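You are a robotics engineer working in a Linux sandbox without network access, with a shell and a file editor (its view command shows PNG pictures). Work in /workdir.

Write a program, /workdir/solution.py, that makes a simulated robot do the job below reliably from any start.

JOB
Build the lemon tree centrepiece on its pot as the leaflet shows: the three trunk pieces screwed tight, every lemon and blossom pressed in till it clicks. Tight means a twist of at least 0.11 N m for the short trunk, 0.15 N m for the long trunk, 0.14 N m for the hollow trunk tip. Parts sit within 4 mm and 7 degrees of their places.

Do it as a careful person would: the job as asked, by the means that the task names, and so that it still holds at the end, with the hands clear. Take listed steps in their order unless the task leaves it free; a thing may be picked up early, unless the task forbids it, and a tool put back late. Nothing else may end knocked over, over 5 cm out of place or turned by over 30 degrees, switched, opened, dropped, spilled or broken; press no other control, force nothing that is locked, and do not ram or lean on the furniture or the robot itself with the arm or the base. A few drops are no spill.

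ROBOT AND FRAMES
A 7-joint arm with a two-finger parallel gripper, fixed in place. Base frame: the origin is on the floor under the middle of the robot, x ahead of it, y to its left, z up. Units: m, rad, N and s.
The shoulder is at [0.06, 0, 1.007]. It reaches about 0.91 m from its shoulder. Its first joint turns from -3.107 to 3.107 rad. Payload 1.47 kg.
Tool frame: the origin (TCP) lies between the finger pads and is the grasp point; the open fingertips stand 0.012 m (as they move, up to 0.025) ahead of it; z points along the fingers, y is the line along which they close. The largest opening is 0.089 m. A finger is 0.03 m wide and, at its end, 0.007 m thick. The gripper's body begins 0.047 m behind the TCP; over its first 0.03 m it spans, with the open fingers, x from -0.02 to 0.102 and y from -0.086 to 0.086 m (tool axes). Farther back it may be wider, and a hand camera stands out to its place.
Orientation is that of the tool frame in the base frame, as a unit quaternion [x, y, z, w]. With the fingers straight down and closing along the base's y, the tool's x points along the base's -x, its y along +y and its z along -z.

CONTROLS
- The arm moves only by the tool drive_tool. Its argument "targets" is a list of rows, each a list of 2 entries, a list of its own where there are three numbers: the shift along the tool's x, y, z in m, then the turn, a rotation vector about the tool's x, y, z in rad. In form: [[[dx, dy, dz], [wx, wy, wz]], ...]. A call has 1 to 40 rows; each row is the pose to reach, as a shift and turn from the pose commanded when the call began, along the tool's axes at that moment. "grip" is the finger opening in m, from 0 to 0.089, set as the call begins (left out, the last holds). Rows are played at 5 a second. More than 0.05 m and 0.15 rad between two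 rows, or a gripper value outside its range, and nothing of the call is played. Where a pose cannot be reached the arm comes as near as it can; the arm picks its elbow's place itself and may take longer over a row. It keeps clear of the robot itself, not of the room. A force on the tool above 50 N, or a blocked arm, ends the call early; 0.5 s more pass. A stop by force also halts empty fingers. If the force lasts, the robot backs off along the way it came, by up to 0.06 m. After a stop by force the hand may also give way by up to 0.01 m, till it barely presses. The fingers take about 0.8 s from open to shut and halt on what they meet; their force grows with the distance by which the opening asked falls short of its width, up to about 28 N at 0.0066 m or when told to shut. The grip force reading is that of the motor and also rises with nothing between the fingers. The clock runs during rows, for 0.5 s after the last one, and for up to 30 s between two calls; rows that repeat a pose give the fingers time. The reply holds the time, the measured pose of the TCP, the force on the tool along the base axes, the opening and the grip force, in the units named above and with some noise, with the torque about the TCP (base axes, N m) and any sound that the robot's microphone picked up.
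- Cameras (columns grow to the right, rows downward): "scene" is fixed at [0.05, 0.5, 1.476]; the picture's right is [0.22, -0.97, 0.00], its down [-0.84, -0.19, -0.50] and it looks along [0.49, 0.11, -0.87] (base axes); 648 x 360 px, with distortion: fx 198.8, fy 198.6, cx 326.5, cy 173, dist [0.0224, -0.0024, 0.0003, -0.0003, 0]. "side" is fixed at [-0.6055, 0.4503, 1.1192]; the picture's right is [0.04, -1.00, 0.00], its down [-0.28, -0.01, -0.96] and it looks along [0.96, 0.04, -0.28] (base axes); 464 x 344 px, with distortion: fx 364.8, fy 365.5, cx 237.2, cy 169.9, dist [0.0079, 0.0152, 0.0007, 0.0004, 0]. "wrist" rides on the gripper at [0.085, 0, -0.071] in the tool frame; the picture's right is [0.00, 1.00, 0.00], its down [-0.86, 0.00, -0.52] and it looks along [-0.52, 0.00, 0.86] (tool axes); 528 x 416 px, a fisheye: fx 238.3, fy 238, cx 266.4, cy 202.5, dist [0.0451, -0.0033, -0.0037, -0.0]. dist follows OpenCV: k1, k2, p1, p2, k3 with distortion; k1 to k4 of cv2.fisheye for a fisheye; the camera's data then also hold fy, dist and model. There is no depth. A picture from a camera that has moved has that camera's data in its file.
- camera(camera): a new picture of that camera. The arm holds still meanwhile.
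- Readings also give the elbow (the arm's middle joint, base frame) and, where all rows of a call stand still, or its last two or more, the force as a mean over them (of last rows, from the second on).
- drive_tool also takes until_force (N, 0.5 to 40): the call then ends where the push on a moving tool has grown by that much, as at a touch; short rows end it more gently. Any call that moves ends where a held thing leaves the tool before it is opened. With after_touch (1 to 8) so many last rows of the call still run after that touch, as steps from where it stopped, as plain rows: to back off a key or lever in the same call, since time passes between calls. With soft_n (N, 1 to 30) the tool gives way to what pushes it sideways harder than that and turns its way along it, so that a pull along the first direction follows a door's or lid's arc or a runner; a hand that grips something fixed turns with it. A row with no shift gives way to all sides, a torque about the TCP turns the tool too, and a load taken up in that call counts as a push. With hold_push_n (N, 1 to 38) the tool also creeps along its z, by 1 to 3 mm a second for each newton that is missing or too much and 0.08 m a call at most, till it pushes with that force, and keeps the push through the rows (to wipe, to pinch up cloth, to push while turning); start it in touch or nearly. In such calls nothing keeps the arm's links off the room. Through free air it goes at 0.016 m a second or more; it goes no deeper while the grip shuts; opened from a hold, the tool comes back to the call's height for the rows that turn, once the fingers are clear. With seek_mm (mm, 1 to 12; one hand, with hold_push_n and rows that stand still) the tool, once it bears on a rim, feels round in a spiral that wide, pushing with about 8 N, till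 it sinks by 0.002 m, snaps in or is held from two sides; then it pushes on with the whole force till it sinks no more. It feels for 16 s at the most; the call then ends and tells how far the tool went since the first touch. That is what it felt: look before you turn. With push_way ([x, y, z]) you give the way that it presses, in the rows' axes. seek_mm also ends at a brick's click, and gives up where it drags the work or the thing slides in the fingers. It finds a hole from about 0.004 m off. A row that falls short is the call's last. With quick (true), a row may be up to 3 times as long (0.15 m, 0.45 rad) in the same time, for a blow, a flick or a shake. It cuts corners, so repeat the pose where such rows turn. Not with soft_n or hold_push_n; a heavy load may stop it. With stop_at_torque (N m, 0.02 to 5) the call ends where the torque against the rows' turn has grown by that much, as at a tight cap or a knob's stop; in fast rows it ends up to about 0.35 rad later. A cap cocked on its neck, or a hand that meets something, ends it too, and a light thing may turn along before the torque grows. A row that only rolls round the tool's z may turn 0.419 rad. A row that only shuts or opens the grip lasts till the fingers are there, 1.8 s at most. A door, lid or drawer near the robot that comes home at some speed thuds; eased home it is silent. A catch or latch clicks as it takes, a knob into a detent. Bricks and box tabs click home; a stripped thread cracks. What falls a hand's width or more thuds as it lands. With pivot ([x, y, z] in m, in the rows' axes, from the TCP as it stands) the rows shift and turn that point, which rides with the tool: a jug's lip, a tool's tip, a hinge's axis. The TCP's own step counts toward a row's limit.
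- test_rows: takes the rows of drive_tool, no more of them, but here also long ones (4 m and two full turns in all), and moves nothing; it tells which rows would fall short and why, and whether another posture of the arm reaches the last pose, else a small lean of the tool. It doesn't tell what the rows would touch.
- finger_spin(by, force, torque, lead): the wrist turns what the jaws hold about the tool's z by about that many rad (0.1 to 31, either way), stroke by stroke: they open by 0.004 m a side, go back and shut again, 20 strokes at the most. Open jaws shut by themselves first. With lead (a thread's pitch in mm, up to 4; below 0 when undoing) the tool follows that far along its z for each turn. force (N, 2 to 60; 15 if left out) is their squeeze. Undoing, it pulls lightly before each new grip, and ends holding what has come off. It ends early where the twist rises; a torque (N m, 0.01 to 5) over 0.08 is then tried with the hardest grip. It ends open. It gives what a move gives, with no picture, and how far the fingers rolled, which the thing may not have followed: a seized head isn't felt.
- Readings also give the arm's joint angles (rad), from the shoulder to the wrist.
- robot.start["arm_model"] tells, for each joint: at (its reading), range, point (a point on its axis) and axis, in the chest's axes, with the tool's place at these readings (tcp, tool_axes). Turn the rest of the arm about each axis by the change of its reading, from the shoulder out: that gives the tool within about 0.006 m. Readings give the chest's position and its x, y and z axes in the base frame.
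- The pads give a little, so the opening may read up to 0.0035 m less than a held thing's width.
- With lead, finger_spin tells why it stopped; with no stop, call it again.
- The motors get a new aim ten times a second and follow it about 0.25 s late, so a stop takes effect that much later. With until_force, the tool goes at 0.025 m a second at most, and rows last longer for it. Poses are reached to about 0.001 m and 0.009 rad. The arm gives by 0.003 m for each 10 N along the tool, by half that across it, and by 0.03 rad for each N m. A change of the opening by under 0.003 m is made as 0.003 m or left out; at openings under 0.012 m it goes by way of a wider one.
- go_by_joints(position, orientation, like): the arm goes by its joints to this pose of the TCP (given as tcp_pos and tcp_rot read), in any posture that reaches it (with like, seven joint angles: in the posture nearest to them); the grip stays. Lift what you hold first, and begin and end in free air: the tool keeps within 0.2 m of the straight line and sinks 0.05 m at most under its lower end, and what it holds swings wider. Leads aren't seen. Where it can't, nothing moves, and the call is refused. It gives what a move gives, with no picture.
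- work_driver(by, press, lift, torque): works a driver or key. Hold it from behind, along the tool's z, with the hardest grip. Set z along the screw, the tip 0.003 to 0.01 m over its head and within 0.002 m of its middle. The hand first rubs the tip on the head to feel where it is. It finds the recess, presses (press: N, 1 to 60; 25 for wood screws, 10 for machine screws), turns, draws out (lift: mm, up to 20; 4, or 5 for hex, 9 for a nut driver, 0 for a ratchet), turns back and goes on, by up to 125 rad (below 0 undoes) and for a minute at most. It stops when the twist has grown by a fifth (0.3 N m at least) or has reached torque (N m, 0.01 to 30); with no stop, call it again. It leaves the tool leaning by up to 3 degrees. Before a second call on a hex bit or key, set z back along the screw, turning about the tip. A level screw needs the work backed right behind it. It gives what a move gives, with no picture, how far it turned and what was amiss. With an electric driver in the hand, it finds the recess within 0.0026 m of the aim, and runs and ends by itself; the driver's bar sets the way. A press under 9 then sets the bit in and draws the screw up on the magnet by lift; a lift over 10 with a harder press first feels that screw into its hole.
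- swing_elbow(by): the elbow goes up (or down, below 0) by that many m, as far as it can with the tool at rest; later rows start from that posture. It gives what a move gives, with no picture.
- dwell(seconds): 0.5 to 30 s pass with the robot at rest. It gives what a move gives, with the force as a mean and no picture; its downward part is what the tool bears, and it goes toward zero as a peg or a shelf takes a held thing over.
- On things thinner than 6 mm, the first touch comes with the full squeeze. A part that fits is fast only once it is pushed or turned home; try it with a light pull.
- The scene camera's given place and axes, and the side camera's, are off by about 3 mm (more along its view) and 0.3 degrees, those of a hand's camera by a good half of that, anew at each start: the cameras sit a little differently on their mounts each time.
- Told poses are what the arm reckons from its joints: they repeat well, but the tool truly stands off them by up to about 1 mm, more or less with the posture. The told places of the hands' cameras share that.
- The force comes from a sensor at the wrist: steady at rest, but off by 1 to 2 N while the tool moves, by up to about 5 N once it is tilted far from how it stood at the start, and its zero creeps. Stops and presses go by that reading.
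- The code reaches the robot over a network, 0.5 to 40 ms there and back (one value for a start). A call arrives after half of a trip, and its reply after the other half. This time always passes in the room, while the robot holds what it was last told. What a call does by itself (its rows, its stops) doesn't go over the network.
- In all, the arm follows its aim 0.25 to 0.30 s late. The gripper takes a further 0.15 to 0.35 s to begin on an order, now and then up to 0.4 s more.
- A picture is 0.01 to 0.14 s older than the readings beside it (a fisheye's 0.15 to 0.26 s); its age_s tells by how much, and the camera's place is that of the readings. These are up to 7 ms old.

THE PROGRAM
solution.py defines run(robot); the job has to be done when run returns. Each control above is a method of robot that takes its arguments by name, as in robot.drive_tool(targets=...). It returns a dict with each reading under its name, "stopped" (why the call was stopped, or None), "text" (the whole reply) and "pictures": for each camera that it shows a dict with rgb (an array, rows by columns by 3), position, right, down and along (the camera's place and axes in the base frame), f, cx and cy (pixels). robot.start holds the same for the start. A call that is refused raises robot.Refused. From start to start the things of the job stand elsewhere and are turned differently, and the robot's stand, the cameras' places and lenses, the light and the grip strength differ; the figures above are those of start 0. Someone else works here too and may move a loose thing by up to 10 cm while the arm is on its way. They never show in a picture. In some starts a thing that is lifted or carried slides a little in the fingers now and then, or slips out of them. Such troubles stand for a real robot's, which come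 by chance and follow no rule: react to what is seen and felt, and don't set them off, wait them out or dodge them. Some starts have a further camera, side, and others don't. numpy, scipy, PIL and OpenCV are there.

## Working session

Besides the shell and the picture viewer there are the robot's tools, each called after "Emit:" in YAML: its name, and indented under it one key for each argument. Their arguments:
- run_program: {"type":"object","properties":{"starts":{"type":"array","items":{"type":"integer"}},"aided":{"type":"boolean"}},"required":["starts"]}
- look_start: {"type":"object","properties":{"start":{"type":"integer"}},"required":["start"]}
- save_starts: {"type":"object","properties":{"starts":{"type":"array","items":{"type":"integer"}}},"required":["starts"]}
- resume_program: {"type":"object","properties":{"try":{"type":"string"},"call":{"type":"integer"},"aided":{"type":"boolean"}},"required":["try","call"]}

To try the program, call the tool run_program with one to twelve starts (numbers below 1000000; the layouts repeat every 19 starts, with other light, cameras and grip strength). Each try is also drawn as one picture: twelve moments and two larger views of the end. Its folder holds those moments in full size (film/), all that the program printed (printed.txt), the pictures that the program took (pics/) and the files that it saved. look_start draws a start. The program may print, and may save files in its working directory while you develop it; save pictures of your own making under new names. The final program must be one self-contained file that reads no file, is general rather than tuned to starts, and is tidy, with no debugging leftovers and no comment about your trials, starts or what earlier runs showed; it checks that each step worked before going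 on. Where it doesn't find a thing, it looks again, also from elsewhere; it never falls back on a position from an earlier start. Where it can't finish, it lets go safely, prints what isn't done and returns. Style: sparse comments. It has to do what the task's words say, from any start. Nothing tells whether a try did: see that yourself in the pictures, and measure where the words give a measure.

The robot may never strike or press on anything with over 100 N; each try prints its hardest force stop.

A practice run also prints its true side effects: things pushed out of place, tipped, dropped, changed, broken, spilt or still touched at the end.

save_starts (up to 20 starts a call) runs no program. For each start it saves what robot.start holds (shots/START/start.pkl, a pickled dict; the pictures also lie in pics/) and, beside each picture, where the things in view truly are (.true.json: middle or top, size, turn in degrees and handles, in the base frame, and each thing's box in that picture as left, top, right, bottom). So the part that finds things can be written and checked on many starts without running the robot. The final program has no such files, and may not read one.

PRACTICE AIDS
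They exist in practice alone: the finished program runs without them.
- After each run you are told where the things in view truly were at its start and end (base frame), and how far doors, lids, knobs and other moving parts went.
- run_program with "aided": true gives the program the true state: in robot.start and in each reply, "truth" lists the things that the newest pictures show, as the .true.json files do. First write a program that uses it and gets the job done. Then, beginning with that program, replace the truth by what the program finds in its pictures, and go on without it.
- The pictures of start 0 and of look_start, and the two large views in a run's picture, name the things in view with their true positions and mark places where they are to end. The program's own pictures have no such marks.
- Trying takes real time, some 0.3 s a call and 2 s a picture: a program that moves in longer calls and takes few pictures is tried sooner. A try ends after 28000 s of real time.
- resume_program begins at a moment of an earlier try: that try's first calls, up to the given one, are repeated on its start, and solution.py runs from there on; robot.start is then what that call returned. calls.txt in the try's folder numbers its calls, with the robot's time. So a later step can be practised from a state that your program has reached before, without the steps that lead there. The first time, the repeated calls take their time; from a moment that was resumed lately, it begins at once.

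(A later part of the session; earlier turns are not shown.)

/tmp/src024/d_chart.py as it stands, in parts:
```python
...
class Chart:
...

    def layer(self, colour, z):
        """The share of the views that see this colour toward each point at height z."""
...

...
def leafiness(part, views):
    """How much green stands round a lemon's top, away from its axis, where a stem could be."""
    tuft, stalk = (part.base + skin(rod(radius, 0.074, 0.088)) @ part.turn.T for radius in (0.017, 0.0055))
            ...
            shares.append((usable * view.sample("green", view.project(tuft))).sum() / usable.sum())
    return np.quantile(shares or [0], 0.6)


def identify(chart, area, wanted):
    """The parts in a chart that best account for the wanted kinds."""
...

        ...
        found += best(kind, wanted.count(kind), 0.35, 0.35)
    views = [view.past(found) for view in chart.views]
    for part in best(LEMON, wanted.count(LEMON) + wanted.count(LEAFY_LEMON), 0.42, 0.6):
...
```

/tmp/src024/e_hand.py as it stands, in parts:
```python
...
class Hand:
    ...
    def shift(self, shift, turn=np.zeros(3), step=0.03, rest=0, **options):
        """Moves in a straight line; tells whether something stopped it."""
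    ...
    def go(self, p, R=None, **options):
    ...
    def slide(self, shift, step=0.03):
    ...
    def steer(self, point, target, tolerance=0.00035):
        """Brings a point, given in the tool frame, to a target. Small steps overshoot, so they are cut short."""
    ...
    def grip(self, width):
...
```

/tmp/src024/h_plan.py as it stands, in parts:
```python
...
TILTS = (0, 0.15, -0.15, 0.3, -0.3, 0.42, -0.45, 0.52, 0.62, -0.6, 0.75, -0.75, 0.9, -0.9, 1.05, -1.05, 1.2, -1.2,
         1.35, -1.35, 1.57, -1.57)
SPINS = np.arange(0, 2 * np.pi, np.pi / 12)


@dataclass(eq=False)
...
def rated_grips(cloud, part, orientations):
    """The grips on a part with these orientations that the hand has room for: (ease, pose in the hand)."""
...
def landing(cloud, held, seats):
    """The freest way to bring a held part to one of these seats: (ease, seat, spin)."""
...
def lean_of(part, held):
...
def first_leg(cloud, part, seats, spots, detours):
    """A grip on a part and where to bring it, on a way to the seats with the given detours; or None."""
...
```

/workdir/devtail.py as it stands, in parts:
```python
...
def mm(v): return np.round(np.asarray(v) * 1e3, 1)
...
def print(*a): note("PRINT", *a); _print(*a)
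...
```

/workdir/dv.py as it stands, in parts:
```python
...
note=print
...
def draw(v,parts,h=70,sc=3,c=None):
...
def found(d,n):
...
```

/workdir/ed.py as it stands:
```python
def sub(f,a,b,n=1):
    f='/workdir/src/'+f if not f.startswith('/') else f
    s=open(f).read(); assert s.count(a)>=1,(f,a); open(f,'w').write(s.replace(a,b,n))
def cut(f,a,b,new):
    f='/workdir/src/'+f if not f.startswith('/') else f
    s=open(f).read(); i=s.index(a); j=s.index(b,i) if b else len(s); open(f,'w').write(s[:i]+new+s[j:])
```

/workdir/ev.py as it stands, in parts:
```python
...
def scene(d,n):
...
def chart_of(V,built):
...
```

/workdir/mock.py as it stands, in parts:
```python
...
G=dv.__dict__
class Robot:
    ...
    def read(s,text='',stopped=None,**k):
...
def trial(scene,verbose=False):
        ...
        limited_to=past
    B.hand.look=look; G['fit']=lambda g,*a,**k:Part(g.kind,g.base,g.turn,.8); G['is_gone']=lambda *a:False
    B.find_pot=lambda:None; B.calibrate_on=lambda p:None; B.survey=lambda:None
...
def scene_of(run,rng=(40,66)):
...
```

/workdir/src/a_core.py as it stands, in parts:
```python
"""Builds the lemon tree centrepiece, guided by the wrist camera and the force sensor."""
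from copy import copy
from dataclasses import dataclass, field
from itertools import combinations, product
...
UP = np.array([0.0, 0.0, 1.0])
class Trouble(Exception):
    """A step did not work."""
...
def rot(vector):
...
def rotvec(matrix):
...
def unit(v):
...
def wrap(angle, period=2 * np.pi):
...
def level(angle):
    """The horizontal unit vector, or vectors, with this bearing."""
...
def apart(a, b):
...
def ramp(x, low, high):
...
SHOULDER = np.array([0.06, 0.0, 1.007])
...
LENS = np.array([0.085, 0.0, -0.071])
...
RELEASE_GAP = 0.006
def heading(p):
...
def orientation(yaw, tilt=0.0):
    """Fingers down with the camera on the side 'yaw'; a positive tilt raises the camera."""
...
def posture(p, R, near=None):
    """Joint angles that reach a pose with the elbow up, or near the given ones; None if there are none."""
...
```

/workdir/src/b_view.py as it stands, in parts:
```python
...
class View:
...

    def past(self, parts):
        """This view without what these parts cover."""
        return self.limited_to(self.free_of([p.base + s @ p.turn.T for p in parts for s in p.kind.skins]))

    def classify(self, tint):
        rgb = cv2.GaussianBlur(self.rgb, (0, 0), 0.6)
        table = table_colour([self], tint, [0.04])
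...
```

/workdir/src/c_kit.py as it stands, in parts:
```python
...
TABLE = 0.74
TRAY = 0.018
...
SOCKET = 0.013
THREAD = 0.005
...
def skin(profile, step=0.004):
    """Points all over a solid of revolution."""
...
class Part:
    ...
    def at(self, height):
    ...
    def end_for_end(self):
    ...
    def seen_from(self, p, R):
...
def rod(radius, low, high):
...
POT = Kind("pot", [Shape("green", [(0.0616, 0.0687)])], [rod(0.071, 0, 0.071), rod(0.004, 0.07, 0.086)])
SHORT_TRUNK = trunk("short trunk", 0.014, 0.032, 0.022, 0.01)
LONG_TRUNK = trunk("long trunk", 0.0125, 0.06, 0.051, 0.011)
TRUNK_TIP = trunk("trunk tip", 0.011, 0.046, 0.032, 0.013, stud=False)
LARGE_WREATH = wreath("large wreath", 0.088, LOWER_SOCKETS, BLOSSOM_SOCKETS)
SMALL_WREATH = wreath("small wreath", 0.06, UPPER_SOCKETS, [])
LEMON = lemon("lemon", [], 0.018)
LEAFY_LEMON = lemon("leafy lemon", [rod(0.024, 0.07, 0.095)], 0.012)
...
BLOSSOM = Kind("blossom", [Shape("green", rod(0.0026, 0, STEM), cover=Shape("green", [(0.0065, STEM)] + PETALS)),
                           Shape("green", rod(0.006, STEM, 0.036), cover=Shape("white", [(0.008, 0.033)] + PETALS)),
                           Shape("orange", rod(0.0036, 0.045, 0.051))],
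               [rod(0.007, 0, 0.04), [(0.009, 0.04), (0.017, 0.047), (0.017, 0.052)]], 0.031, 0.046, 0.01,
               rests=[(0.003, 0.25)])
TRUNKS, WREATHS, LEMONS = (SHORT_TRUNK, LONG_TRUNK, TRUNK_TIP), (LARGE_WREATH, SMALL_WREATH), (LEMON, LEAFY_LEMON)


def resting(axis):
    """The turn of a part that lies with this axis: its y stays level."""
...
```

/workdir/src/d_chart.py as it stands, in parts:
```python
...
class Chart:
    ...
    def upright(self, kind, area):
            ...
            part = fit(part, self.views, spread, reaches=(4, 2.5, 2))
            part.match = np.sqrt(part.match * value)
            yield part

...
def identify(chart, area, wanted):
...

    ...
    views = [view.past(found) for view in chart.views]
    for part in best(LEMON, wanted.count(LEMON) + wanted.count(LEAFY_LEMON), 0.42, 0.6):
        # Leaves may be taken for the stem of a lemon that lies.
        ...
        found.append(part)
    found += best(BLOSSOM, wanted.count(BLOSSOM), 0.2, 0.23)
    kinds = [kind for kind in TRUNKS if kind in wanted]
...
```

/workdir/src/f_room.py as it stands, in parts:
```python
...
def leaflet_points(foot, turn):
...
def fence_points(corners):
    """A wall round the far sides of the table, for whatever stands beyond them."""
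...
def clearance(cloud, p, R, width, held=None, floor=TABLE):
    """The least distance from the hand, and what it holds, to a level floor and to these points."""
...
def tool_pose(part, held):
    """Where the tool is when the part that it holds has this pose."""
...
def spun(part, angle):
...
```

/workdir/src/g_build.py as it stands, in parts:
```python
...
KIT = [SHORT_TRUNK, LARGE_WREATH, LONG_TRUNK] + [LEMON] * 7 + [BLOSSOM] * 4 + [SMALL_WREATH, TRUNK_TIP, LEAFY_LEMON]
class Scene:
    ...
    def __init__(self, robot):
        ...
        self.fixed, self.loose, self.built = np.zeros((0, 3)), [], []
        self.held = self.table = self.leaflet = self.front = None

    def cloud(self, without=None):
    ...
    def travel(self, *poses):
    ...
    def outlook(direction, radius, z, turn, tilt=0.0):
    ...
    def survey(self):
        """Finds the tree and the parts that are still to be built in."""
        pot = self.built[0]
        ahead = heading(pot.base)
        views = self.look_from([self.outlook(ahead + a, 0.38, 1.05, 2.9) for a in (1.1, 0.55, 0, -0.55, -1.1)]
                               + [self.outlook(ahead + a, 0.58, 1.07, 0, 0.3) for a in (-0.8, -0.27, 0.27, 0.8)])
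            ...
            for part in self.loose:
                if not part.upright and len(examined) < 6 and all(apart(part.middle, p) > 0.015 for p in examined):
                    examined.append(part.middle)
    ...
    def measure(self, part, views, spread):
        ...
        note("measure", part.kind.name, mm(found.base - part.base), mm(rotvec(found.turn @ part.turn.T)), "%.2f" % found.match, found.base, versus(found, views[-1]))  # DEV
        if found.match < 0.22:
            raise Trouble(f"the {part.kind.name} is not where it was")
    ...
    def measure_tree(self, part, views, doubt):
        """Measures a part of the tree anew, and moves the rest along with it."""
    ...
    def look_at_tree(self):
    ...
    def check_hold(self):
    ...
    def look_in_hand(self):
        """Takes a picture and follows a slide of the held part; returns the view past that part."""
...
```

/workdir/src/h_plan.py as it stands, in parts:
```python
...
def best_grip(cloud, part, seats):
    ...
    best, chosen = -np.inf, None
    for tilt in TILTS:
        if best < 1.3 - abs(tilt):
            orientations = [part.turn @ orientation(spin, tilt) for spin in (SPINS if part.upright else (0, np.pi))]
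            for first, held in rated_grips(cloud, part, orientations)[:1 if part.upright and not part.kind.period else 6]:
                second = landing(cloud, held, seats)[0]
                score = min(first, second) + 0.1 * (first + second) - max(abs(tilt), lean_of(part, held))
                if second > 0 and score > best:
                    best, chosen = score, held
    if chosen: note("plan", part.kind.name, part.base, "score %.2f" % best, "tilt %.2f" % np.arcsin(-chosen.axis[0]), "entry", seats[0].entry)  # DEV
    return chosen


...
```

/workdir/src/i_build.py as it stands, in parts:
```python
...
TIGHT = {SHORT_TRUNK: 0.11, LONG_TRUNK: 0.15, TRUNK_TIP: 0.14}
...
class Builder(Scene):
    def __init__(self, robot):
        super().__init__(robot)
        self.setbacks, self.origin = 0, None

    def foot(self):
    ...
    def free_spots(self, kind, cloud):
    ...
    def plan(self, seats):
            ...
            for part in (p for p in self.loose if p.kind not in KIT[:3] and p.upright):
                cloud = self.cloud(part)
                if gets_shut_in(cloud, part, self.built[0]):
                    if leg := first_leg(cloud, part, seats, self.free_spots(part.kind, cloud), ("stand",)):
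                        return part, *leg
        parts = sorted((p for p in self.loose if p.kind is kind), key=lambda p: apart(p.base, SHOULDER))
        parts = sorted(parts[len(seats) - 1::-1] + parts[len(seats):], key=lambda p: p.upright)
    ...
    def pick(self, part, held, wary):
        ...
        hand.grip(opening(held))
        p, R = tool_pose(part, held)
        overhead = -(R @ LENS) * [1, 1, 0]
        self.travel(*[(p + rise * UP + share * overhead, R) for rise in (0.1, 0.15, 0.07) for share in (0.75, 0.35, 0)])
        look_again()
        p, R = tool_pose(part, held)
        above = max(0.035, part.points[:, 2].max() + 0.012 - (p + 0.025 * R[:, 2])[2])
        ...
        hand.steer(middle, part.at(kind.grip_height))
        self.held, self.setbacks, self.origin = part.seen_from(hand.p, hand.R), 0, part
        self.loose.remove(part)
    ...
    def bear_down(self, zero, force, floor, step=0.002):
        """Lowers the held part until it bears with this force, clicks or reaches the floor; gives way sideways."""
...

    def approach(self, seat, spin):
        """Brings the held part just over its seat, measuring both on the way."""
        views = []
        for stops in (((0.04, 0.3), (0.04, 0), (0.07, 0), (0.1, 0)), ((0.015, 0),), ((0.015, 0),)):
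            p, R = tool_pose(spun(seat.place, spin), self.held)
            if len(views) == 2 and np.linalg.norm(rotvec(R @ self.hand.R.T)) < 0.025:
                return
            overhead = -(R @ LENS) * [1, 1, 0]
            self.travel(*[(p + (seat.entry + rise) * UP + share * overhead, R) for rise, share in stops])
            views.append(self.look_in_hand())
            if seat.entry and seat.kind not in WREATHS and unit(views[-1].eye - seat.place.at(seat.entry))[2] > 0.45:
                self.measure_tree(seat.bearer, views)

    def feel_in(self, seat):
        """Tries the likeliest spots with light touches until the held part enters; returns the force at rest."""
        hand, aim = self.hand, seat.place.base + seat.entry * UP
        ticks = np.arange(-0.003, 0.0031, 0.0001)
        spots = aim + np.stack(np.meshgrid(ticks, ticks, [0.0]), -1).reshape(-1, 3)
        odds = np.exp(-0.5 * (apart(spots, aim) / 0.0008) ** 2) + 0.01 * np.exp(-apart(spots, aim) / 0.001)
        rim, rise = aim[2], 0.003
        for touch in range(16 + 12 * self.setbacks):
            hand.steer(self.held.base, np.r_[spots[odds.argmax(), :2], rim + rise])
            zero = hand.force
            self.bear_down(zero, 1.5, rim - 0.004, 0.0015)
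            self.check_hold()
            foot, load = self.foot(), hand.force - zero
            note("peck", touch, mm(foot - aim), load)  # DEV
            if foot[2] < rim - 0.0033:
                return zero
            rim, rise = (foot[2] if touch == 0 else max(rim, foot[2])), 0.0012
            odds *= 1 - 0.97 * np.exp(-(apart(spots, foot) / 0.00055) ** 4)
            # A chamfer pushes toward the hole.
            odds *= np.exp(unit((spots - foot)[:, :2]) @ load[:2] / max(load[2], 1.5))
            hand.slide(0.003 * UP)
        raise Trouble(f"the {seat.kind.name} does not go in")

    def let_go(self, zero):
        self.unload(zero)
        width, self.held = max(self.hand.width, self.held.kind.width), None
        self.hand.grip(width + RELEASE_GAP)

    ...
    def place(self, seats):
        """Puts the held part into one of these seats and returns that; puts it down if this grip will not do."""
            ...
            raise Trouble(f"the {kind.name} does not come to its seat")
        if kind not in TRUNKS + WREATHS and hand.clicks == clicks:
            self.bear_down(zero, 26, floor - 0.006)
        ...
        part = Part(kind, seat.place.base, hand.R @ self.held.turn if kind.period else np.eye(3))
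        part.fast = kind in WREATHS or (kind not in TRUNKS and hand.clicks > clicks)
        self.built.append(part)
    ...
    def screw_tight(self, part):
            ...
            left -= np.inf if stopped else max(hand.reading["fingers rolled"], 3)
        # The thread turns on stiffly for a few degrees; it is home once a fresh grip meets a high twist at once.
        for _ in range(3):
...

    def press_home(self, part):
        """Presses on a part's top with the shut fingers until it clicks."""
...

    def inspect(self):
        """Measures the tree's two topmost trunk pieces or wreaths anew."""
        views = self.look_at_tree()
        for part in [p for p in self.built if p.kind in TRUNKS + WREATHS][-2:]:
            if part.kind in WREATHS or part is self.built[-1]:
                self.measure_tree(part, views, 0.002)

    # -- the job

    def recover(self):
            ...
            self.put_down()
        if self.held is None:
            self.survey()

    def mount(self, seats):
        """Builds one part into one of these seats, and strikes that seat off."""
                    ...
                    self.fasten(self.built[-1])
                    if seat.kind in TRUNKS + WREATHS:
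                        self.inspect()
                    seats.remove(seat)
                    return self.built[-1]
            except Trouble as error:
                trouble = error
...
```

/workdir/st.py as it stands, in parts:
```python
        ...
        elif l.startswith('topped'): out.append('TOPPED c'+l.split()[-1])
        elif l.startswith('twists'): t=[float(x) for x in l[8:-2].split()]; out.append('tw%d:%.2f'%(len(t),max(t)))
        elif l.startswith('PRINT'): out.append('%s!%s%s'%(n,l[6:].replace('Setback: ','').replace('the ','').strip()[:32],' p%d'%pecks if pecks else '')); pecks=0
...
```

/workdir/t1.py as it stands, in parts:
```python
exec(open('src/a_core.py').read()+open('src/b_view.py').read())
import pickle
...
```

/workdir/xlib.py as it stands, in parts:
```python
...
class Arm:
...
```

```bash
cd /workdir && python3 - <<'E'
from ed import *
sub('a_core.py',"from copy import copy\n","from contextlib import suppress\nfrom copy import copy\n")
cut('i_build.py',"    def approach(","    def let_go",'''    def approach(self, seat, spin):
        """Brings the held part just over its seat, measuring both on the way."""
        hand, views = self.hand, []
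        for stops in [((0.04, 0.3), (0.04, 0), (0.07, 0), (0.1, 0))] + 3 * [((0.015, 0),)]:
            p, R = tool_pose(spun(seat.place, spin), self.held)
            if len(views) > 1 and np.linalg.norm(rotvec(R @ hand.R.T)) < 0.025:
                return
            overhead = -(R @ LENS) * [1, 1, 0]
            self.travel(*[(p + (seat.entry + rise) * UP + share * overhead, R) for rise, share in stops])
            views.append(self.look_in_hand())
            if seat.entry and seat.kind not in WREATHS and unit(views[-1].eye - seat.place.at(seat.entry))[2] > 0.45:
                with suppress(Trouble):
                    self.measure_tree(seat.bearer, views, 0.001)
            if len(views) > 1 and seat.entry == SOCKET:
                # From this low, the green stem shows against the socket's ring.
                hand.steer(self.held.base, seat.place.at(SOCKET + 0.0035), 0.001)
                self.look_in_hand()

    def feel_in(self, seat):
        """Tries the likeliest spots with light touches until the held part enters; returns the force at rest."""
        hand, aim = self.hand, seat.place.base + seat.entry * UP
        ticks = np.arange(-0.0045, 0.0046, 0.0001)
        spots = aim + np.stack(np.meshgrid(ticks, ticks, [0.0]), -1).reshape(-1, 3)
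        odds = np.exp(-0.5 * (apart(spots, aim) / 0.0008) ** 2) + 0.03 * np.exp(-apart(spots, aim) / 0.0012)
        rim, rise = aim[2], 0.003
        for touch in range(60 if self.setbacks else 16):
            hand.steer(self.held.base, np.r_[spots[odds.argmax(), :2], rim + rise])
            zero = hand.force
            self.bear_down(zero, 1.5, rim - 0.005, 0.0015)
            self.check_hold()
            foot, load = self.foot(), hand.force - zero
            note("peck", touch, mm(foot - aim), load)  # DEV
            if foot[2] < rim - 0.0044:
                return zero
            rim, rise = (foot[2] if touch == 0 else max(rim, foot[2])), 0.0012
            odds *= 1 - 0.97 * np.exp(-(apart(spots, foot) / 0.00055) ** 4)
            # A chamfer pushes toward the hole.
            odds *= np.exp(unit((spots - foot)[:, :2]) @ load[:2] / max(load[2], 1.5))
            hand.slide(0.003 * UP)
        raise Trouble(f"the {seat.kind.name} does not go in")

''')
cut('i_build.py',"        # The thread turns on stiffly","    def press_home",'''        # The pads slip round the trunk's flats, so the twist comes in waves.
        peak = 0.0
        for _ in range(3):
            hand.go(hand.p, R, rest=1)
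            zero = hand.twist
            hand.grip(0)
            for _ in range(24):
                hand.shift(np.zeros(3), turn=-0.037 * UP, rest=2)
                peak = max(peak, hand.twist - zero)
                if peak > 0.25:
                    break
            note("twists", np.round([_, peak], 2))  # DEV
            hand.grip(kind.width + RELEASE_GAP)
            if peak > 0.23:
                return
        if peak < TIGHT[kind] + 0.03:
            raise Trouble(f"the {kind.name} does not come tight")

''')
# failed grips
sub('i_build.py',"        self.setbacks, self.origin = 0, None\n","        self.setbacks, self.shunned = 0, []\n")
sub('g_build.py',"self.held = self.table = self.leaflet = self.front = None","self.held = self.origin = self.table = self.leaflet = self.front = None\n        self.surveys = 0")
sub('i_build.py','''            cloud = self.cloud(part)
            if leg := first_leg(cloud, part, seats, self.free_spots(kind, cloud), detours):
                note("detours", detours)  # DEV
                return part, *leg
''','''            cloud = np.vstack([self.cloud(part)] + self.shunned)
            if leg := first_leg(cloud, part, seats, self.free_spots(kind, cloud), detours):
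                note("detours", detours)  # DEV
                return part, *leg
        self.shunned = []
''')
sub('i_build.py','''        p, R = tool_pose(part, held)
        overhead = -(R @ LENS) * [1, 1, 0]
        self.travel(*[(p + rise * UP''','''        p, R = tool_pose(part, held)
        # Should this grip fail, the next plan keeps the camera away from here, and so takes another one.
        self.origin, self.shunned = part, self.shunned + [p + R @ LENS]
        overhead = -(R @ LENS) * [1, 1, 0]
        self.travel(*[(p + rise * UP''')
sub('i_build.py',"self.held, self.setbacks, self.origin = part.seen_from(hand.p, hand.R), 0, part","self.held, self.setbacks = part.seen_from(hand.p, hand.R), 0")
sub('i_build.py',"                    seats.remove(seat)\n","                    seats.remove(seat)\n                    self.shunned = []\n")
sub('i_build.py',"        if self.held is None:\n            self.survey()\n","        if self.held is None:\n            self.survey()\n            self.inspect()\n")
cut('i_build.py',"    def inspect(","    # -- the job",'''    def inspect(self):
        """Measures the tree's topmost wreath and its top anew."""
        views, frame = self.look_at_tree(), [p for p in self.built if p.kind not in PICKS]
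        for part in frame[-2:]:
            if part.kind in WREATHS or part is frame[-1]:
                self.measure_tree(part, views, 0.002)

''')
sub('c_kit.py',"(LEMON, LEAFY_LEMON)\n","(LEMON, LEAFY_LEMON)\nPICKS = LEMONS + (BLOSSOM,)\n")
sub('i_build.py',"if kind not in TRUNKS + WREATHS and hand.clicks == clicks:","if kind in PICKS and hand.clicks == clicks:")
sub('i_build.py',"(kind not in TRUNKS and hand.clicks > clicks)","(kind in PICKS and hand.clicks > clicks)")
sub('i_build.py',"if seat.kind in TRUNKS + WREATHS:\n","if seat.kind not in PICKS:\n")
# grips that show the stem
cut('h_plan.py',"    for tilt in TILTS:\n        if best","    if chosen: note",'''    for tilt in TILTS:
        # With the camera lowered, a pick's stem stays in sight.
        bonus = 0.25 * (part.kind in PICKS and tilt < 0)
        if best < 1.55 + bonus - abs(tilt):
            orientations = [part.turn @ orientation(spin, tilt) for spin in (SPINS if part.upright else (0, np.pi))]
            for first, held in rated_grips(cloud, part, orientations)[:1 if part.upright and not part.kind.period else 6]:
                second = landing(cloud, held, seats)[0]
                score = min(first, second) + 0.1 * (first + second) + bonus - max(abs(tilt), lean_of(part, held))
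                if second > 0 and score > best:
                    best, chosen = score, held
''')
sub('h_plan.py',"best < 1.55 + bonus","best < 1.3 + bonus")
# survey
sub('d_chart.py',"part.match = np.sqrt(part.match * value)\n","part.match = np.sqrt(part.match * value) * ramp(part.base[2] - TABLE, -0.009, -0.004)\n")
cut('d_chart.py',"    for part in best(LEMON,","    found += best(BLOSSOM",'''    lemons = best(LEMON, wanted.count(LEMON) + wanted.count(LEAFY_LEMON), 0.42, 0.6)
    if lemons and LEAFY_LEMON in wanted:
        # Leaves may be taken for the stem of a lemon that lies.
        ways = [(way, i) for i, p in enumerate(lemons) for way in ([p] if p.upright else [p, p.end_for_end()])]
        way, i = max(ways, key=lambda way: leafiness(way[0], views))
        if leafiness(way, views) > 0.06 or len(lemons) > wanted.count(LEMON):
            lemons[i] = Part(LEAFY_LEMON, way.base, way.turn, way.match)
    found += lemons
''')
sub('g_build.py',"        if found.match < 0.22:","        if found.match < (0.12 if part.kind is LEAFY_LEMON else 0.22):")
sub('g_build.py',"""        pot = self.built[0]
        ahead = heading(pot.base)
        views""","""        pot, self.surveys = self.built[0], self.surveys + 1
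        ahead = heading(pot.base) + 0.14 * (self.surveys % 3 - 1)
        views""")
sub('g_build.py',"""                if not part.upright and len(examined) < 6 and""","""                doubtful = not part.upright or (self.origin and apart(part.middle, self.origin.middle) < 0.03)
                if doubtful and len(examined) < 6 and""")
sub('/workdir/st.py',"t=[float(x) for x in l[8:-2].split()]; out.append('tw%d:%.2f'%(len(t),max(t)))","t=[float(x) for x in l[8:-2].split()]; out.append('tw%d:%.2f'%(t[0],t[1]))")
E
grep -n "def inspect" -A8 src/i_build.py; (time python3 ev.py 021:0 024:0,1,2) 2>&1 | cut -c1-260
```

```text
259:    def inspect(self):
260-        """Measures the tree's topmost wreath and its top anew."""
261-        views, frame = self.look_at_tree(), [p for p in self.built if p.kind not in PICKS]
262-        for part in frame[-2:]:
263-            if part.kind in WREATHS or part is frame[-1]:
264-                self.measure_tree(part, views, 0.002)
265-
266-    # -- the job
267-
021_start38 66 9 2s 
021_start39 66 9 2s 
021_start41 66 9 2s 
021_start42 66 9 2s 
021_start43 66 9 2s 
021_start44 66 9 10s 
024_start51 75 9 2s 
024_start51 958 9 1s 
024_start51 1013 9 1s 
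024_start52 75 9 2s 
024_start52 198 9 6s lemon~0.75/2; blossom~0.46/3; FALSE blossom ly 0.24 e336
024_start52 1317 9 6s lemon~0.63/3; blossom~0.51/3; FALSE blossom ly 0.24 e380
024_start53 75 9 2s 
024_start53 1098 9 3s lemon~0.65/1
024_start53 1477 4 2s lemon~0.63/1
024_start54 76 9 2s 
024_start54 172 9 4s lemon~0.45/2
024_start54 1213 9 3s lemon~0.63/2; lemon~0.46/1
024_start55 75 9 2s 
024_start55 190 9 6s lemon~0.72/2; blossom~0.37/3; blossom~0.28/1
024_start55 1794 9 3s lemon~0.67/2
024_start56 75 9 2s 
024_start56 1168 9 1s 
024_start56 1343 9 3s lemon~0.64/1
024_start61 76 9 2s 
024_start61 1103 9 3s lemon~0.72/1
024_start61 1383 9 0s 
024_start62 76 9 2s 
024_start62 190 9 6s FALSE lemon ly 0.63 e196; blossom~0.52/2; MISS lemon pick t91 [0.481, 0.377, 0.783]
024_start62 862 9 6s LEAFY?; FALSE lemon ly 0.67 e278; blossom~0.53/4

real	1m39.807s
user	1m43.887s
sys	0m2.164s
```

```bash
cd /workdir && cat > /tmp/b.py <<'E'
from ev import *
ims=[]
for d,n in (('runs/024_start62',190),('runs/024_start62',862)):
    V,built,T=scene(d,n); ch,area=chart_of(V,built); wanted=list(KIT)
    for p in built[1:]: wanted.remove(p.kind)
    F=identify(ch,area,wanted); views=[v.past([p for p in F if p.kind in WREATHS]) for v in ch.views]
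    for p in F:
        if p.kind in LEMONS:
            print(p.kind.name,p.base,p.axis,'%.2f'%p.match,[round(leafiness(w,views),3) for w in (p,p.end_for_end())])
            if not p.upright or p.kind is LEAFY_LEMON:
                vs=sorted(V,key=lambda v:np.linalg.norm(v.eye-p.middle))[:4]
                ims.append(np.hstack([draw(v,[p],h=40,sc=3) for v in vs]))
cv2.imwrite('v/a.png',np.vstack(ims))
E
python3 -c "exec(open('/tmp/b.py').read())"
```

```text
lemon [0.3971 0.3446 0.7384] [0. 0. 1.] 0.90 [np.float32(0.0), np.float32(0.0)]
lemon [0.4758 0.0423 0.7366] [0. 0. 1.] 0.90 [np.float32(0.0), np.float32(0.0)]
lemon [0.4818 0.1791 0.7377] [0. 0. 1.] 0.89 [np.float32(0.0), np.float32(0.0)]
lemon [0.4064 0.1786 0.7367] [0. 0. 1.] 0.88 [np.float32(0.0), np.float32(0.0)]
lemon [0.7612 0.1551 0.7382] [0. 0. 1.] 0.85 [np.float32(0.0), np.float32(0.0)]
lemon [0.4127 0.5259 0.7378] [0. 0. 1.] 0.83 [np.float32(0.0), np.float32(0.0)]
leafy lemon [0.5265 0.3567 0.7803] [-0.9     0.4354  0.0184] 0.72 [np.float32(0.001), np.float32(0.0)]
lemon [0.6585 0.319  0.7657] [ 0.4302  0.8985 -0.0874] 0.63 [np.float32(0.0), np.float64(0.0)]
leafy lemon [0.3971 0.3443 0.7379] [0. 0. 1.] 0.86 [np.float32(0.0), np.float32(0.0)]
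lemon [ 0.5644 -0.3599  0.7384] [0. 0. 1.] 0.85 [np.float32(0.0), np.float32(0.0)]
lemon [0.4125 0.5256 0.7376] [0. 0. 1.] 0.82 [np.float32(0.0), np.float32(0.0)]
lemon [0.6582 0.3192 0.7654] [ 0.4383  0.8932 -0.1   ] 0.67 [np.float32(0.0), np.float64(0.0)]
```

View /workdir/v/a.png

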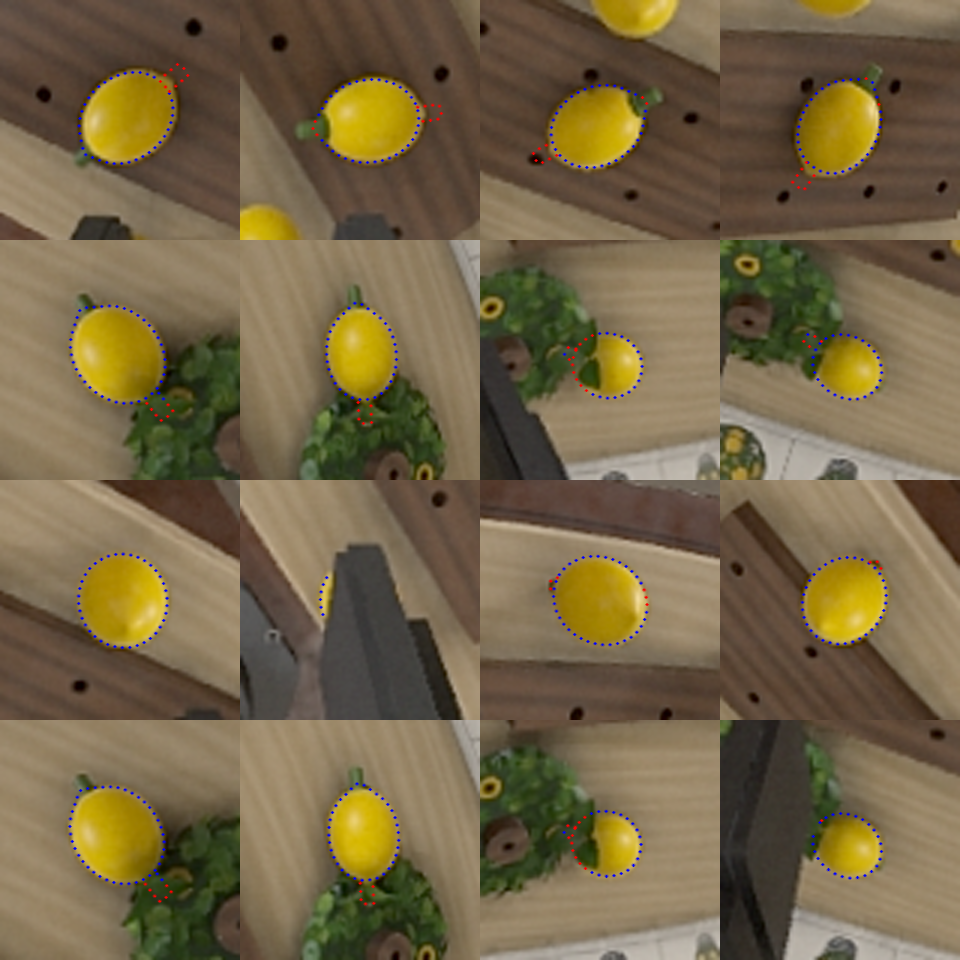

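```bash
cd /workdir && python3 - <<'E'
from ed import *
sub('d_chart.py',"    return np.quantile(shares or [0], 0.6)","    return np.quantile(shares or [0.03], 0.6)")
sub('d_chart.py','''"""How much green stands round a lemon's top, away from its axis, where a stem could be."""''','''"""How much green stands round a lemon's top, away from its axis; a little where the top is hidden."""''')
cut('d_chart.py',"    views = [view.past(found) for view in chart.views]","    found += lemons",'''    chart = chart.past(found)
    lemons = best(LEMON, wanted.count(LEMON) + wanted.count(LEAFY_LEMON), 0.42, 0.6)
    if lemons and LEAFY_LEMON in wanted:
        # Leaves may be taken for the stem of a lemon that lies.
        ways = [(way, i) for i, p in enumerate(lemons) for way in ([p] if p.upright else [p, p.end_for_end()])]
        green = np.array([leafiness(way, chart.views) for way, _ in ways])
        if green.max() > (0.02 if len(lemons) > wanted.count(LEMON) else 0.06) or LEMON not in wanted:
            way, i = ways[(green * (green > 0.02)).argmax()]
            lemons[i] = Part(LEAFY_LEMON, way.base, way.turn, way.match)
''')
sub('d_chart.py','''    def layer(self''','''    def past(self, parts):
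        chart = copy(self)
        chart.views, chart.layers = [view.past(parts) for view in self.views], {}
        return chart

    def layer(self''')
E
(python3 ev.py 024:0,1,2 > /tmp/o1.txt & python3 ev.py 018:0 021:0,1 023:0,1,2 > /tmp/o2.txt; wait) 2>&1 | tail -3; cat /tmp/o1.txt /tmp/o2.txt | grep -v 's $' | cut -c1-250
```

```text
024_start52 198 9 6s lemon~0.75/2; blossom~0.46/3
024_start52 1317 9 5s lemon~0.62/3; blossom~0.52/3
024_start53 1098 9 3s lemon~0.65/1
024_start53 1477 4 2s lemon~0.63/1
024_start54 172 9 4s lemon~0.45/2
024_start54 1213 9 3s lemon~0.64/2; lemon~0.46/1
024_start55 190 9 6s lemon~0.72/2; blossom~0.37/2; blossom~0.28/1
024_start55 1794 9 3s lemon~0.67/2
024_start56 1343 9 3s lemon~0.63/1
024_start61 1103 9 3s lemon~0.72/1
024_start62 190 9 7s lemon~0.72/2; blossom~0.52/2
024_start62 862 9 6s blossom~0.53/4
021_start39 431 9 4s lemon~0.72/3
021_start42 538 9 5s lemon~0.73/3; trunk t~0.84/2
023_start45 348 13 16s lemon~0.67/5; blossom~0.50/4; blossom~0.45/6; blossom~0.34/2; FALSE blossom ly 0.23 e3; short t~0.68/4; trunk t~0.70/4; MISS blossom pick t180 [0.445, 0.261, 0.765]
023_start46 347 13 17s lemon~0.68/2; lemon~0.66/2; lemon~0.57/1; blossom~0.55/2; blossom~0.52/2; blossom~0.47/2; short t~0.49/2
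023_start47 366 13 15s blossom~0.49/3; blossom~0.47/2; blossom~0.30/2; trunk t~0.76/2
023_start48 361 13 16s lemon~0.68/2; lemon~0.56/2; blossom~0.51/3; blossom~0.49/1; blossom~0.42/1; trunk t~0.81/1
023_start49 363 13 15s lemon~0.70/1; lemon~0.64/2; lemon~0.62/3; blossom~0.53/3; blossom~0.43/1; blossom~0.41/3; FALSE trunk tip ly 0.43 e1000
023_start50 345 13 15s lemon~0.61/2; lemon~0.60/2; blossom~0.44/3; blossom~0.43/2; blossom~0.30/2; trunk t~0.80/2
```

```bash
cd /workdir && python3 - <<'E'
s=open('mock.py').read()
s=s.replace("G['is_gone']=lambda *a:False","G['is_gone']=lambda *a:False; G['trace']=lambda *a:(np.zeros((1,3)),0,0,np.zeros(1))")
open('mock.py','w').write(s)
E
cat > stress.py <<'E'
"""Random toppled parts at random stages, on the kinematic stand-in. stress.py first last"""
from mock import *
import mock
ORDER=[SHORT_TRUNK,LARGE_WREATH,LONG_TRUNK]+[LEMON]*4+[BLOSSOM]*4+[SMALL_WREATH,TRUNK_TIP]+[LEMON]*3+[LEAFY_LEMON]
SCENES=sorted(f[11:-4] for f in glob.glob('/tmp/scene_*.pkl'))
class Done(Exception): pass
class R2(Robot):
    events=None
    def go_by_joints(s,position,orientation,like):
        r=Robot.go_by_joints(s,position,orientation,like); s.q=np.array(like); r['joint angles']=s.q; return r
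    def read(s,text='',stopped=None,**k):
        q=getattr(s,'q',None); r=Robot.read(s,text,stopped,**k); return r
    def drive_tool(s,targets,grip=None,**k):
        B=mock.B; q=s.q.copy(); cloud=B.cloud(B.origin if B.held is None else None)
        for d,w in targets[::-2][::-1]:
            p,R=s.p+s.R@d,s.R@rot(w); n=posture(p,R,q)
            if n is None: s.events.append('short@%s'%np.round(q,1)); break
            q=n
            if np.linalg.norm(targets[-1][0])>.02 and s.floor is None and B.built[-1].fast and (B.held is None or p[2]>.83):
                if clearance(cloud,p,R,s.w,None)<=0: s.events.append('HIT%s'%np.round(p,3)); break
        return Robot.drive_tool(s,targets,grip,**k)
def case(seed,verbose=False):
    rng=np.random.default_rng(seed); name=SCENES[seed%len(SCENES)]; pot,leaf,front,table,trays,parts=scene_of(name)
    robot=R2(); robot.events=ev=[]; B=mock.B=Builder(robot); log=[]
    G['note']=lambda *a: log.append(' '.join(map(str,a))) if a[0] in('plan','detours') else None
    G['print']=lambda *a: ev.append(str(a[1])[:24])
    class V:
        def __init__(s): s.tcp,s.tool,s.eye,s.round_fingers=robot.p,robot.R,robot.p,None
        def past(s,a): return s
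        limited_to=past
    B.hand.look=V; G['fit']=lambda g,*a,**k:Part(g.kind,g.base,g.turn,.8); G['is_gone']=lambda *a:False; G['trace']=lambda *a:(np.zeros((1,3)),0,0,np.zeros(1))
    B.find_pot=lambda:None; B.calibrate_on=lambda p:None; B.survey=lambda:B.travel(*[B.outlook(heading(pot)+a,.38,1.05,2.9) for a in (-1.1,1.1,0)])
    B.built=[Part(POT,pot,fast=True)]; B.front=front; B.table=table; B.fixed=np.r_[leaflet_points(leaf,front),fence_points(table),trays]; B.loose=[copy(p) for p in parts]
    ap=B.approach
    def approach(seat,spin): robot.floor=None; ap(seat,spin); robot.floor=seat.place.base[2]+THREAD*(seat.kind in TRUNKS and seat.entry>0)
    B.approach=approach; lg=B.let_go
    def let_go(z): lg(z); robot.floor=None
    B.let_go=let_go
    stage=int(rng.choice([0,2,3,4,5,6,7,8,9,10,12,13,14,15,16,16])); mount=B.mount; info={}
    def fake(seats):
        kind=seats[0].kind; k=len(B.built)-1
        parts=sorted((p for p in B.loose if p.kind is kind),key=lambda p:apart(p.base,SHOULDER)); part=parts[min(len(seats),len(parts))-1]
        if k<stage:
            seat=max(seats,key=lambda s:apart(s.place.base,SHOULDER)); seats.remove(seat); B.loose.remove(part); p=seat.place; p.fast=True; B.built.append(p); return p
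        others=B.cloud(part); h,slope=kind.rests[rng.integers(len(kind.rests))]
        for _ in range(200):
            c=part.base+rng.uniform(.03,.13)*level(rng.uniform(0,6.3)); a=rng.uniform(0,6.3); floor=TABLE+TRAY*(len(trays)>0 and apart(trays,c).min()<.006)
            new=Part(kind,np.r_[c[:2],floor+h]-kind.middle*level(a),resting(level(a)*np.cos(slope)+np.sin(slope)*UP))
            near=others[(apart(others,c)<.1)&(others[:,2]>floor+.002)]
            if cv2.pointPolygonTest(table,(float(c[0]),float(c[1])),True)>.04 and cdist(near,new.points).min(initial=1)>.004 and (c-leaf)@level(front)<-.03: break
        part.base,part.turn=new.base,new.turn; info.update(kind=kind.name,r=apart(c,SHOULDER),rel=wrap(a-heading(c)),gap=cdist(near,new.points).min(initial=1),tree=apart(c,pot))
        while part in B.loose or any(not p.upright for p in B.loose):
            mount(seats)
            if not seats: break
        raise Done
    B.mount=fake; t=time.time()
    try: B.build()
    except Done: res='ok'
    except Trouble as e: res='FAIL %s'%e
    if any(not p.upright for p in B.loose): res+=' LEFT'
    print(seed,name[-2:],'k%d'%stage,res,info['kind'][:5],'r%.2f rel%.1f gap%.3f tree%.2f'%(info['r'],info['rel'],info['gap'],info['tree']),'%.0fs'%(time.time()-t),[l[8:] for l in log if l.startswith('detours') and '()' not in l],re.findall(r'tilt (\S+)',' '.join(log))[-2:],ev[:6],flush=True)
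    return B
print=builtins.print
if __name__=='__main__':
    for seed in range(int(sys.argv[1]),int(sys.argv[2])): case(seed)
E
sed -i "s/^print=builtins.print//; s/    print(seed/    builtins.print(seed/" stress.py
export OMP_NUM_THREADS=1 OPENBLAS_NUM_THREADS=1; (timeout 400 python3 stress.py 0 40 > /tmp/o1.txt 2>&1 & timeout 400 python3 stress.py 40 80 > /tmp/o2.txt 2>&1; wait); cat /tmp/o1.txt /tmp/o2.txt | cut -c1-230
```

```text
0 21 k15 ok lemon r0.42 rel-0.7 gap1.000 tree0.33 7s [] ['0.60', '-0.00'] ['there is no free way', 'short@[ 0.2 -0.6  0.   2.5 -0.6  0.8 -2.1]', 'there is no free way', 'short@[ 0.2 -0.6  0.   2.5 -0.6  0.8 -2.1]']
1 27 k8 ok bloss r0.61 rel-0.5 gap0.018 tree0.42 7s [] ['1.05'] []
2 32 k15 ok lemon r0.57 rel-0.4 gap1.000 tree0.30 2s [] ['1.05'] []
3 38 k14 ok lemon r0.58 rel2.4 gap1.000 tree0.21 4s [] ['0.75'] []
4 39 k13 ok lemon r0.75 rel-0.7 gap0.055 tree0.35 8s ["('lay',)"] ['0.75', '0.75'] []
5 41 k12 ok trunk r0.39 rel2.4 gap1.000 tree0.34 5s [] ['-0.75'] []
6 42 k8 FAIL no blossom can be reached LEFT bloss r0.48 rel2.3 gap0.015 tree0.10 20s [] ['0.30', '0.30'] ['no blossom can be reache', 'no blossom can be reache', 'no blossom can be reache', 'no blossom can be reache', 'no blossom 
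7 43 k16 ok leafy r0.68 rel0.9 gap0.053 tree0.23 1s [] ['-1.57'] []
8 44 k13 ok lemon r0.81 rel2.3 gap0.025 tree0.47 1s [] ['0.90'] []
9 46 k7 ok bloss r0.58 rel-1.3 gap0.031 tree0.52 6s [] ['0.90'] []
10 47 k14 ok lemon r0.76 rel2.6 gap0.057 tree0.50 3s [] ['1.20'] []
11 48 k3 ok lemon r0.67 rel0.1 gap0.053 tree0.17 2s [] ['-1.57'] []
12 49 k10 ok bloss r0.35 rel-2.1 gap0.007 tree0.20 3s [] ['0.60'] []
13 50 k16 ok leafy r0.71 rel3.0 gap1.000 tree0.39 3s [] ['0.75'] []
14 21 k3 ok LEFT lemon r0.45 rel-2.5 gap0.022 tree0.12 3s [] ['0.15', '0.15'] []
15 27 k16 ok leafy r0.78 rel2.9 gap0.035 tree0.51 2s [] ['1.20'] []
16 32 k9 ok bloss r0.48 rel2.2 gap0.045 tree0.20 2s [] ['1.05'] []
17 38 k13 ok lemon r0.71 rel0.9 gap1.000 tree0.58 1s [] ['1.57'] []
18 39 k16 ok leafy r0.73 rel-1.0 gap0.069 tree0.48 3s ["('lay',)"] ['1.20', '1.20'] []
19 41 k10 FAIL no blossom can be reached LEFT bloss r0.42 rel-0.7 gap0.008 tree0.11 16s [] [] ['no blossom can be reache', 'no blossom can be reache', 'no blossom can be reache', 'no blossom can be reache', 'no blossom can be reac
20 42 k16 FAIL no leafy lemon can be reached LEFT leafy r0.92 rel2.6 gap0.032 tree0.50 5s [] [] ['no leafy lemon can be re', 'no leafy lemon can be re', 'no leafy lemon can be re', 'no leafy lemon can be re', 'no leafy lemon can b
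21 43 k5 ok lemon r0.40 rel0.7 gap0.024 tree0.22 2s [] ['1.20'] []
22 44 k14 ok lemon r0.79 rel-3.0 gap1.000 tree0.51 3s [] ['1.20'] []
23 46 k0 ok short r0.66 rel0.0 gap0.043 tree0.14 5s ["('lay',)"] ['1.20', '1.20'] []
24 47 k7 ok bloss r0.49 rel-1.4 gap0.007 tree0.18 7s [] ['0.30', '0.60'] []
25 48 k9 ok bloss r0.46 rel2.5 gap1.000 tree0.19 4s [] ['0.75'] []
26 49 k15 ok lemon r0.65 rel-2.0 gap0.057 tree0.17 1s [] ['1.57'] []
27 50 k0 ok short r0.52 rel2.4 gap0.063 tree0.33 3s [] ['1.05'] []
28 21 k12 ok trunk r0.53 rel-0.9 gap1.000 tree0.22 3s [] ['0.75'] []
29 27 k16 ok leafy r0.71 rel-0.1 gap1.000 tree0.58 1s [] ['-1.57'] []
30 32 k2 ok long  r0.39 rel-2.9 gap0.022 tree0.13 2s [] ['-1.57'] []
31 38 k9 ok bloss r0.53 rel3.0 gap0.016 tree0.49 6s ["('lay',)"] ['0.60', '0.60'] []
32 39 k16 ok leafy r0.69 rel0.5 gap0.017 tree0.49 1s [] ['-1.57'] []
33 41 k16 ok leafy r0.70 rel0.2 gap1.000 tree0.29 1s [] ['-1.57'] ['short@[ 1.1  0.5  0.   1.8 -0.1  0.  -0.1]']
34 42 k2 ok long  r0.53 rel-0.5 gap0.052 tree0.26 5s [] ['-0.00', '-0.90'] ['short@[-0.1  0.2  0.   2.2 -1.4 -0.1  1.2]']
35 43 k2 ok long  r0.39 rel3.0 gap0.033 tree0.24 4s [] ['-0.15', '0.90'] ['short@[ 0.1  0.   0.   2.3  2.8 -0.3 -2.7]']
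36 44 k7 ok bloss r0.61 rel2.8 gap1.000 tree0.23 4s [] ['0.90'] []
37 46 k3 ok lemon r0.52 rel-1.3 gap1.000 tree0.20 2s [] ['1.20'] []
38 47 k4 ok lemon r0.45 rel1.6 gap0.011 tree0.22 2s [] ['1.20'] []
39 48 k16 ok leafy r0.74 rel1.1 gap0.045 tree0.46 6s ["('lay',)"] ['0.75', '0.75'] []
40 49 k9 ok bloss r0.51 rel0.6 gap0.051 tree0.15 7s ["('lay',)"] ['0.75', '1.05'] []
41 50 k12 ok trunk r0.42 rel-1.4 gap0.026 tree0.11 7s ["('lay',)"] ['0.75', '0.75'] []
42 21 k2 ok long  r0.41 rel-0.9 gap0.019 tree0.25 4s [] ['-0.00', '0.90'] []
43 27 k9 ok bloss r0.46 rel-1.5 gap0.055 tree0.23 4s [] ['0.60'] []
44 32 k12 ok trunk r0.51 rel-0.3 gap0.108 tree0.17 2s [] ['-0.90'] []
45 38 k16 ok leafy r0.82 rel2.6 gap1.000 tree0.54 2s [] ['0.90'] []
46 39 k9 ok bloss r0.53 rel-2.5 gap1.000 tree0.32 4s [] ['0.60'] []
47 41 k2 ok long  r0.38 rel-0.0 gap0.021 tree0.20 6s ["('lay',)"] ['0.75', '0.75'] []
48 42 k3 ok LEFT lemon r0.70 rel1.2 gap0.026 tree0.14 3s [] ['0.15', '0.15'] []
49 43 k0 FAIL no short trunk can be reached LEFT short r0.45 rel0.7 gap0.018 tree0.15 16s [] ['0.15'] ['no short trunk can be re', 'no short trunk can be re', 'no short trunk can be re', 'no short trunk can be re', 'no short trunk
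50 44 k14 ok lemon r0.69 rel-0.4 gap0.008 tree0.44 1s [] ['-1.57'] []
51 46 k7 ok bloss r0.63 rel1.3 gap0.047 tree0.46 6s [] ['0.60'] []
52 47 k16 FAIL no leafy lemon can be reached LEFT leafy r0.79 rel-1.5 gap1.000 tree0.45 4s [] [] ['no leafy lemon can be re', 'no leafy lemon can be re', 'no leafy lemon can be re', 'no leafy lemon can be re', 'no leafy lemon can 
53 48 k14 ok lemon r0.80 rel-2.3 gap0.076 tree0.48 2s [] ['0.90'] []
54 49 k5 ok lemon r0.53 rel-3.1 gap1.000 tree0.22 3s [] ['0.75'] []
55 50 k16 ok leafy r0.80 rel0.5 gap0.051 tree0.51 6s ["('lay',)"] ['0.75', '0.75'] []
56 21 k6 ok lemon r0.29 rel-1.3 gap1.000 tree0.23 2s [] ['1.05'] []
57 27 k2 ok long  r0.72 rel2.0 gap0.089 tree0.51 4s [] ['0.75'] []
58 32 k9 ok bloss r0.43 rel1.1 gap0.028 tree0.13 7s ["('lay',)"] ['0.60', '0.60'] []
59 38 k14 ok lemon r0.72 rel1.2 gap0.075 tree0.26 5s ["('lay',)"] ['0.75', '0.75'] []
60 39 k3 ok lemon r0.45 rel-1.5 gap1.000 tree0.29 4s [] ['1.05'] []
61 41 k7 ok bloss r0.49 rel-2.5 gap0.063 tree0.17 5s [] ['0.60'] []
62 42 k8 ok bloss r0.56 rel2.0 gap1.000 tree0.21 3s [] ['1.05'] []
63 43 k8 ok bloss r0.51 rel-3.1 gap0.022 tree0.11 10s ["('lay',)"] ['0.60', '0.60'] []
64 44 k9 ok bloss r0.34 rel-1.7 gap0.035 tree0.23 3s [] ['0.90'] []
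65 46 k3 ok lemon r0.56 rel0.2 gap0.059 tree0.21 2s [] ['-1.57'] []
66 47 k16 ok leafy r0.76 rel-0.7 gap1.000 tree0.33 5s ["('lay',)"] ['0.75', '0.75'] []
67 48 k14 ok lemon r0.71 rel0.9 gap0.010 tree0.48 1s [] ['-1.57'] []
68 49 k8 ok bloss r0.51 rel-1.9 gap0.008 tree0.26 4s [] ['0.75'] []
69 50 k0 ok short r0.58 rel-1.2 gap1.000 tree0.44 2s [] ['-1.20'] []
70 21 k12 ok trunk r0.58 rel-0.0 gap0.056 tree0.15 2s [] ['-1.20'] []
71 27 k16 ok leafy r0.72 rel1.7 gap0.023 tree0.48 6s ["('lay',)"] ['0.75', '0.75'] []
72 32 k16 ok leafy r0.81 rel2.4 gap1.000 tree0.54 2s [] ['0.90'] []
73 38 k15 ok lemon r0.67 rel-1.5 gap0.061 tree0.37 2s [] ['1.05'] []
74 39 k4 ok lemon r0.49 rel-2.7 gap0.034 tree0.31 6s [] ['0.75'] []
75 41 k12 ok trunk r0.42 rel-1.1 gap1.000 tree0.41 4s [] ['-0.75'] []
76 42 k10 ok bloss r0.37 rel-2.9 gap1.000 tree0.20 2s [] ['0.75'] []
77 43 k0 FAIL no short trunk can be reached LEFT short r0.58 rel1.9 gap0.022 tree0.03 18s [] ['0.15'] ['no short trunk can be re', 'no short trunk can be re', 'no short trunk can be re', 'no short trunk can be re', 'no short trunk
78 44 k13 ok lemon r0.68 rel1.7 gap0.054 tree0.38 2s [] ['1.20'] []
79 46 k2 ok long  r0.53 rel-0.4 gap0.072 tree0.17 4s [] ['-0.90'] ['short@[ 1.1  0.1  0.   2.1  2.3 -0.2 -2.1]']
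```

```bash
cd /workdir && python3 - <<'E'
from ed import *
sub('h_plan.py',"for spin in (SPINS if part.upright else (0, np.pi))]","for spin in (SPINS if part.upright else ROLLS)]")
sub('h_plan.py',"SPINS = np.arange(0, 2 * np.pi, np.pi / 12)\n","SPINS = np.arange(0, 2 * np.pi, np.pi / 12)\nROLLS = [side + roll for roll in (0, 0.22, -0.22, 0.42, -0.42) for side in (0, np.pi)]\n")
E
cat > /tmp/b.py <<'E'
from stress import *
ims=[]
for seed in (0,6,14,19,49,52):
    B=case(seed); im=np.zeros((500,500,3),np.uint8); P=lambda p:np.c_[250-(p[:,1]-B.built[0].base[1])*500,500-p[:,0]*500].astype(int)
    for pts,c in [(B.fixed,(90,90,90))]+[(p.points,(0,200,0) if p.upright else (0,0,255)) for p in B.loose]+[(p.points,(200,200,0)) for p in B.built]+[(SHOULDER[None]+skin(rod(.01,0,.01)),(255,255,255))]:
        q=P(pts); q=q[((q>=0)&(q<500)).all(1)]; im[q[:,1],q[:,0]]=c
    ims.append(im)
cv2.imwrite('v/a.png',np.vstack([np.hstack(ims[:3]),np.hstack(ims[3:])]))
E
python3 -c "exec(open('/tmp/b.py').read())" | cut -c1-200
```

```text
0 21 k15 ok lemon r0.42 rel-0.7 gap1.000 tree0.33 8s [] ['0.60', '-0.00'] ['there is no free way', 'short@[ 0.2 -0.6  0.   2.5 -0.6  0.8 -2.1]', 'there is no free way', 'short@[ 0.2 -0.6  0.   2.5 -0.
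6 42 k8 FAIL no blossom can be reached LEFT bloss r0.48 rel2.3 gap0.015 tree0.10 28s [] ['0.30', '0.30'] ['no blossom can be reache', 'no blossom can be reache', 'no blossom can be reache', 'no blosso
14 21 k3 ok LEFT lemon r0.45 rel-2.5 gap0.022 tree0.12 4s [] ['0.15', '0.15'] []
19 41 k10 FAIL no blossom can be reached LEFT bloss r0.42 rel-0.7 gap0.008 tree0.11 25s [] [] ['no blossom can be reache', 'no blossom can be reache', 'no blossom can be reache', 'no blossom can be re
49 43 k0 FAIL no short trunk can be reached LEFT short r0.45 rel0.7 gap0.018 tree0.15 19s [] ['0.15'] ['no short trunk can be re', 'no short trunk can be re', 'no short trunk can be re', 'no short tru
52 47 k16 ok leafy r0.79 rel-1.5 gap1.000 tree0.45 1s [] ['1.57'] []
```

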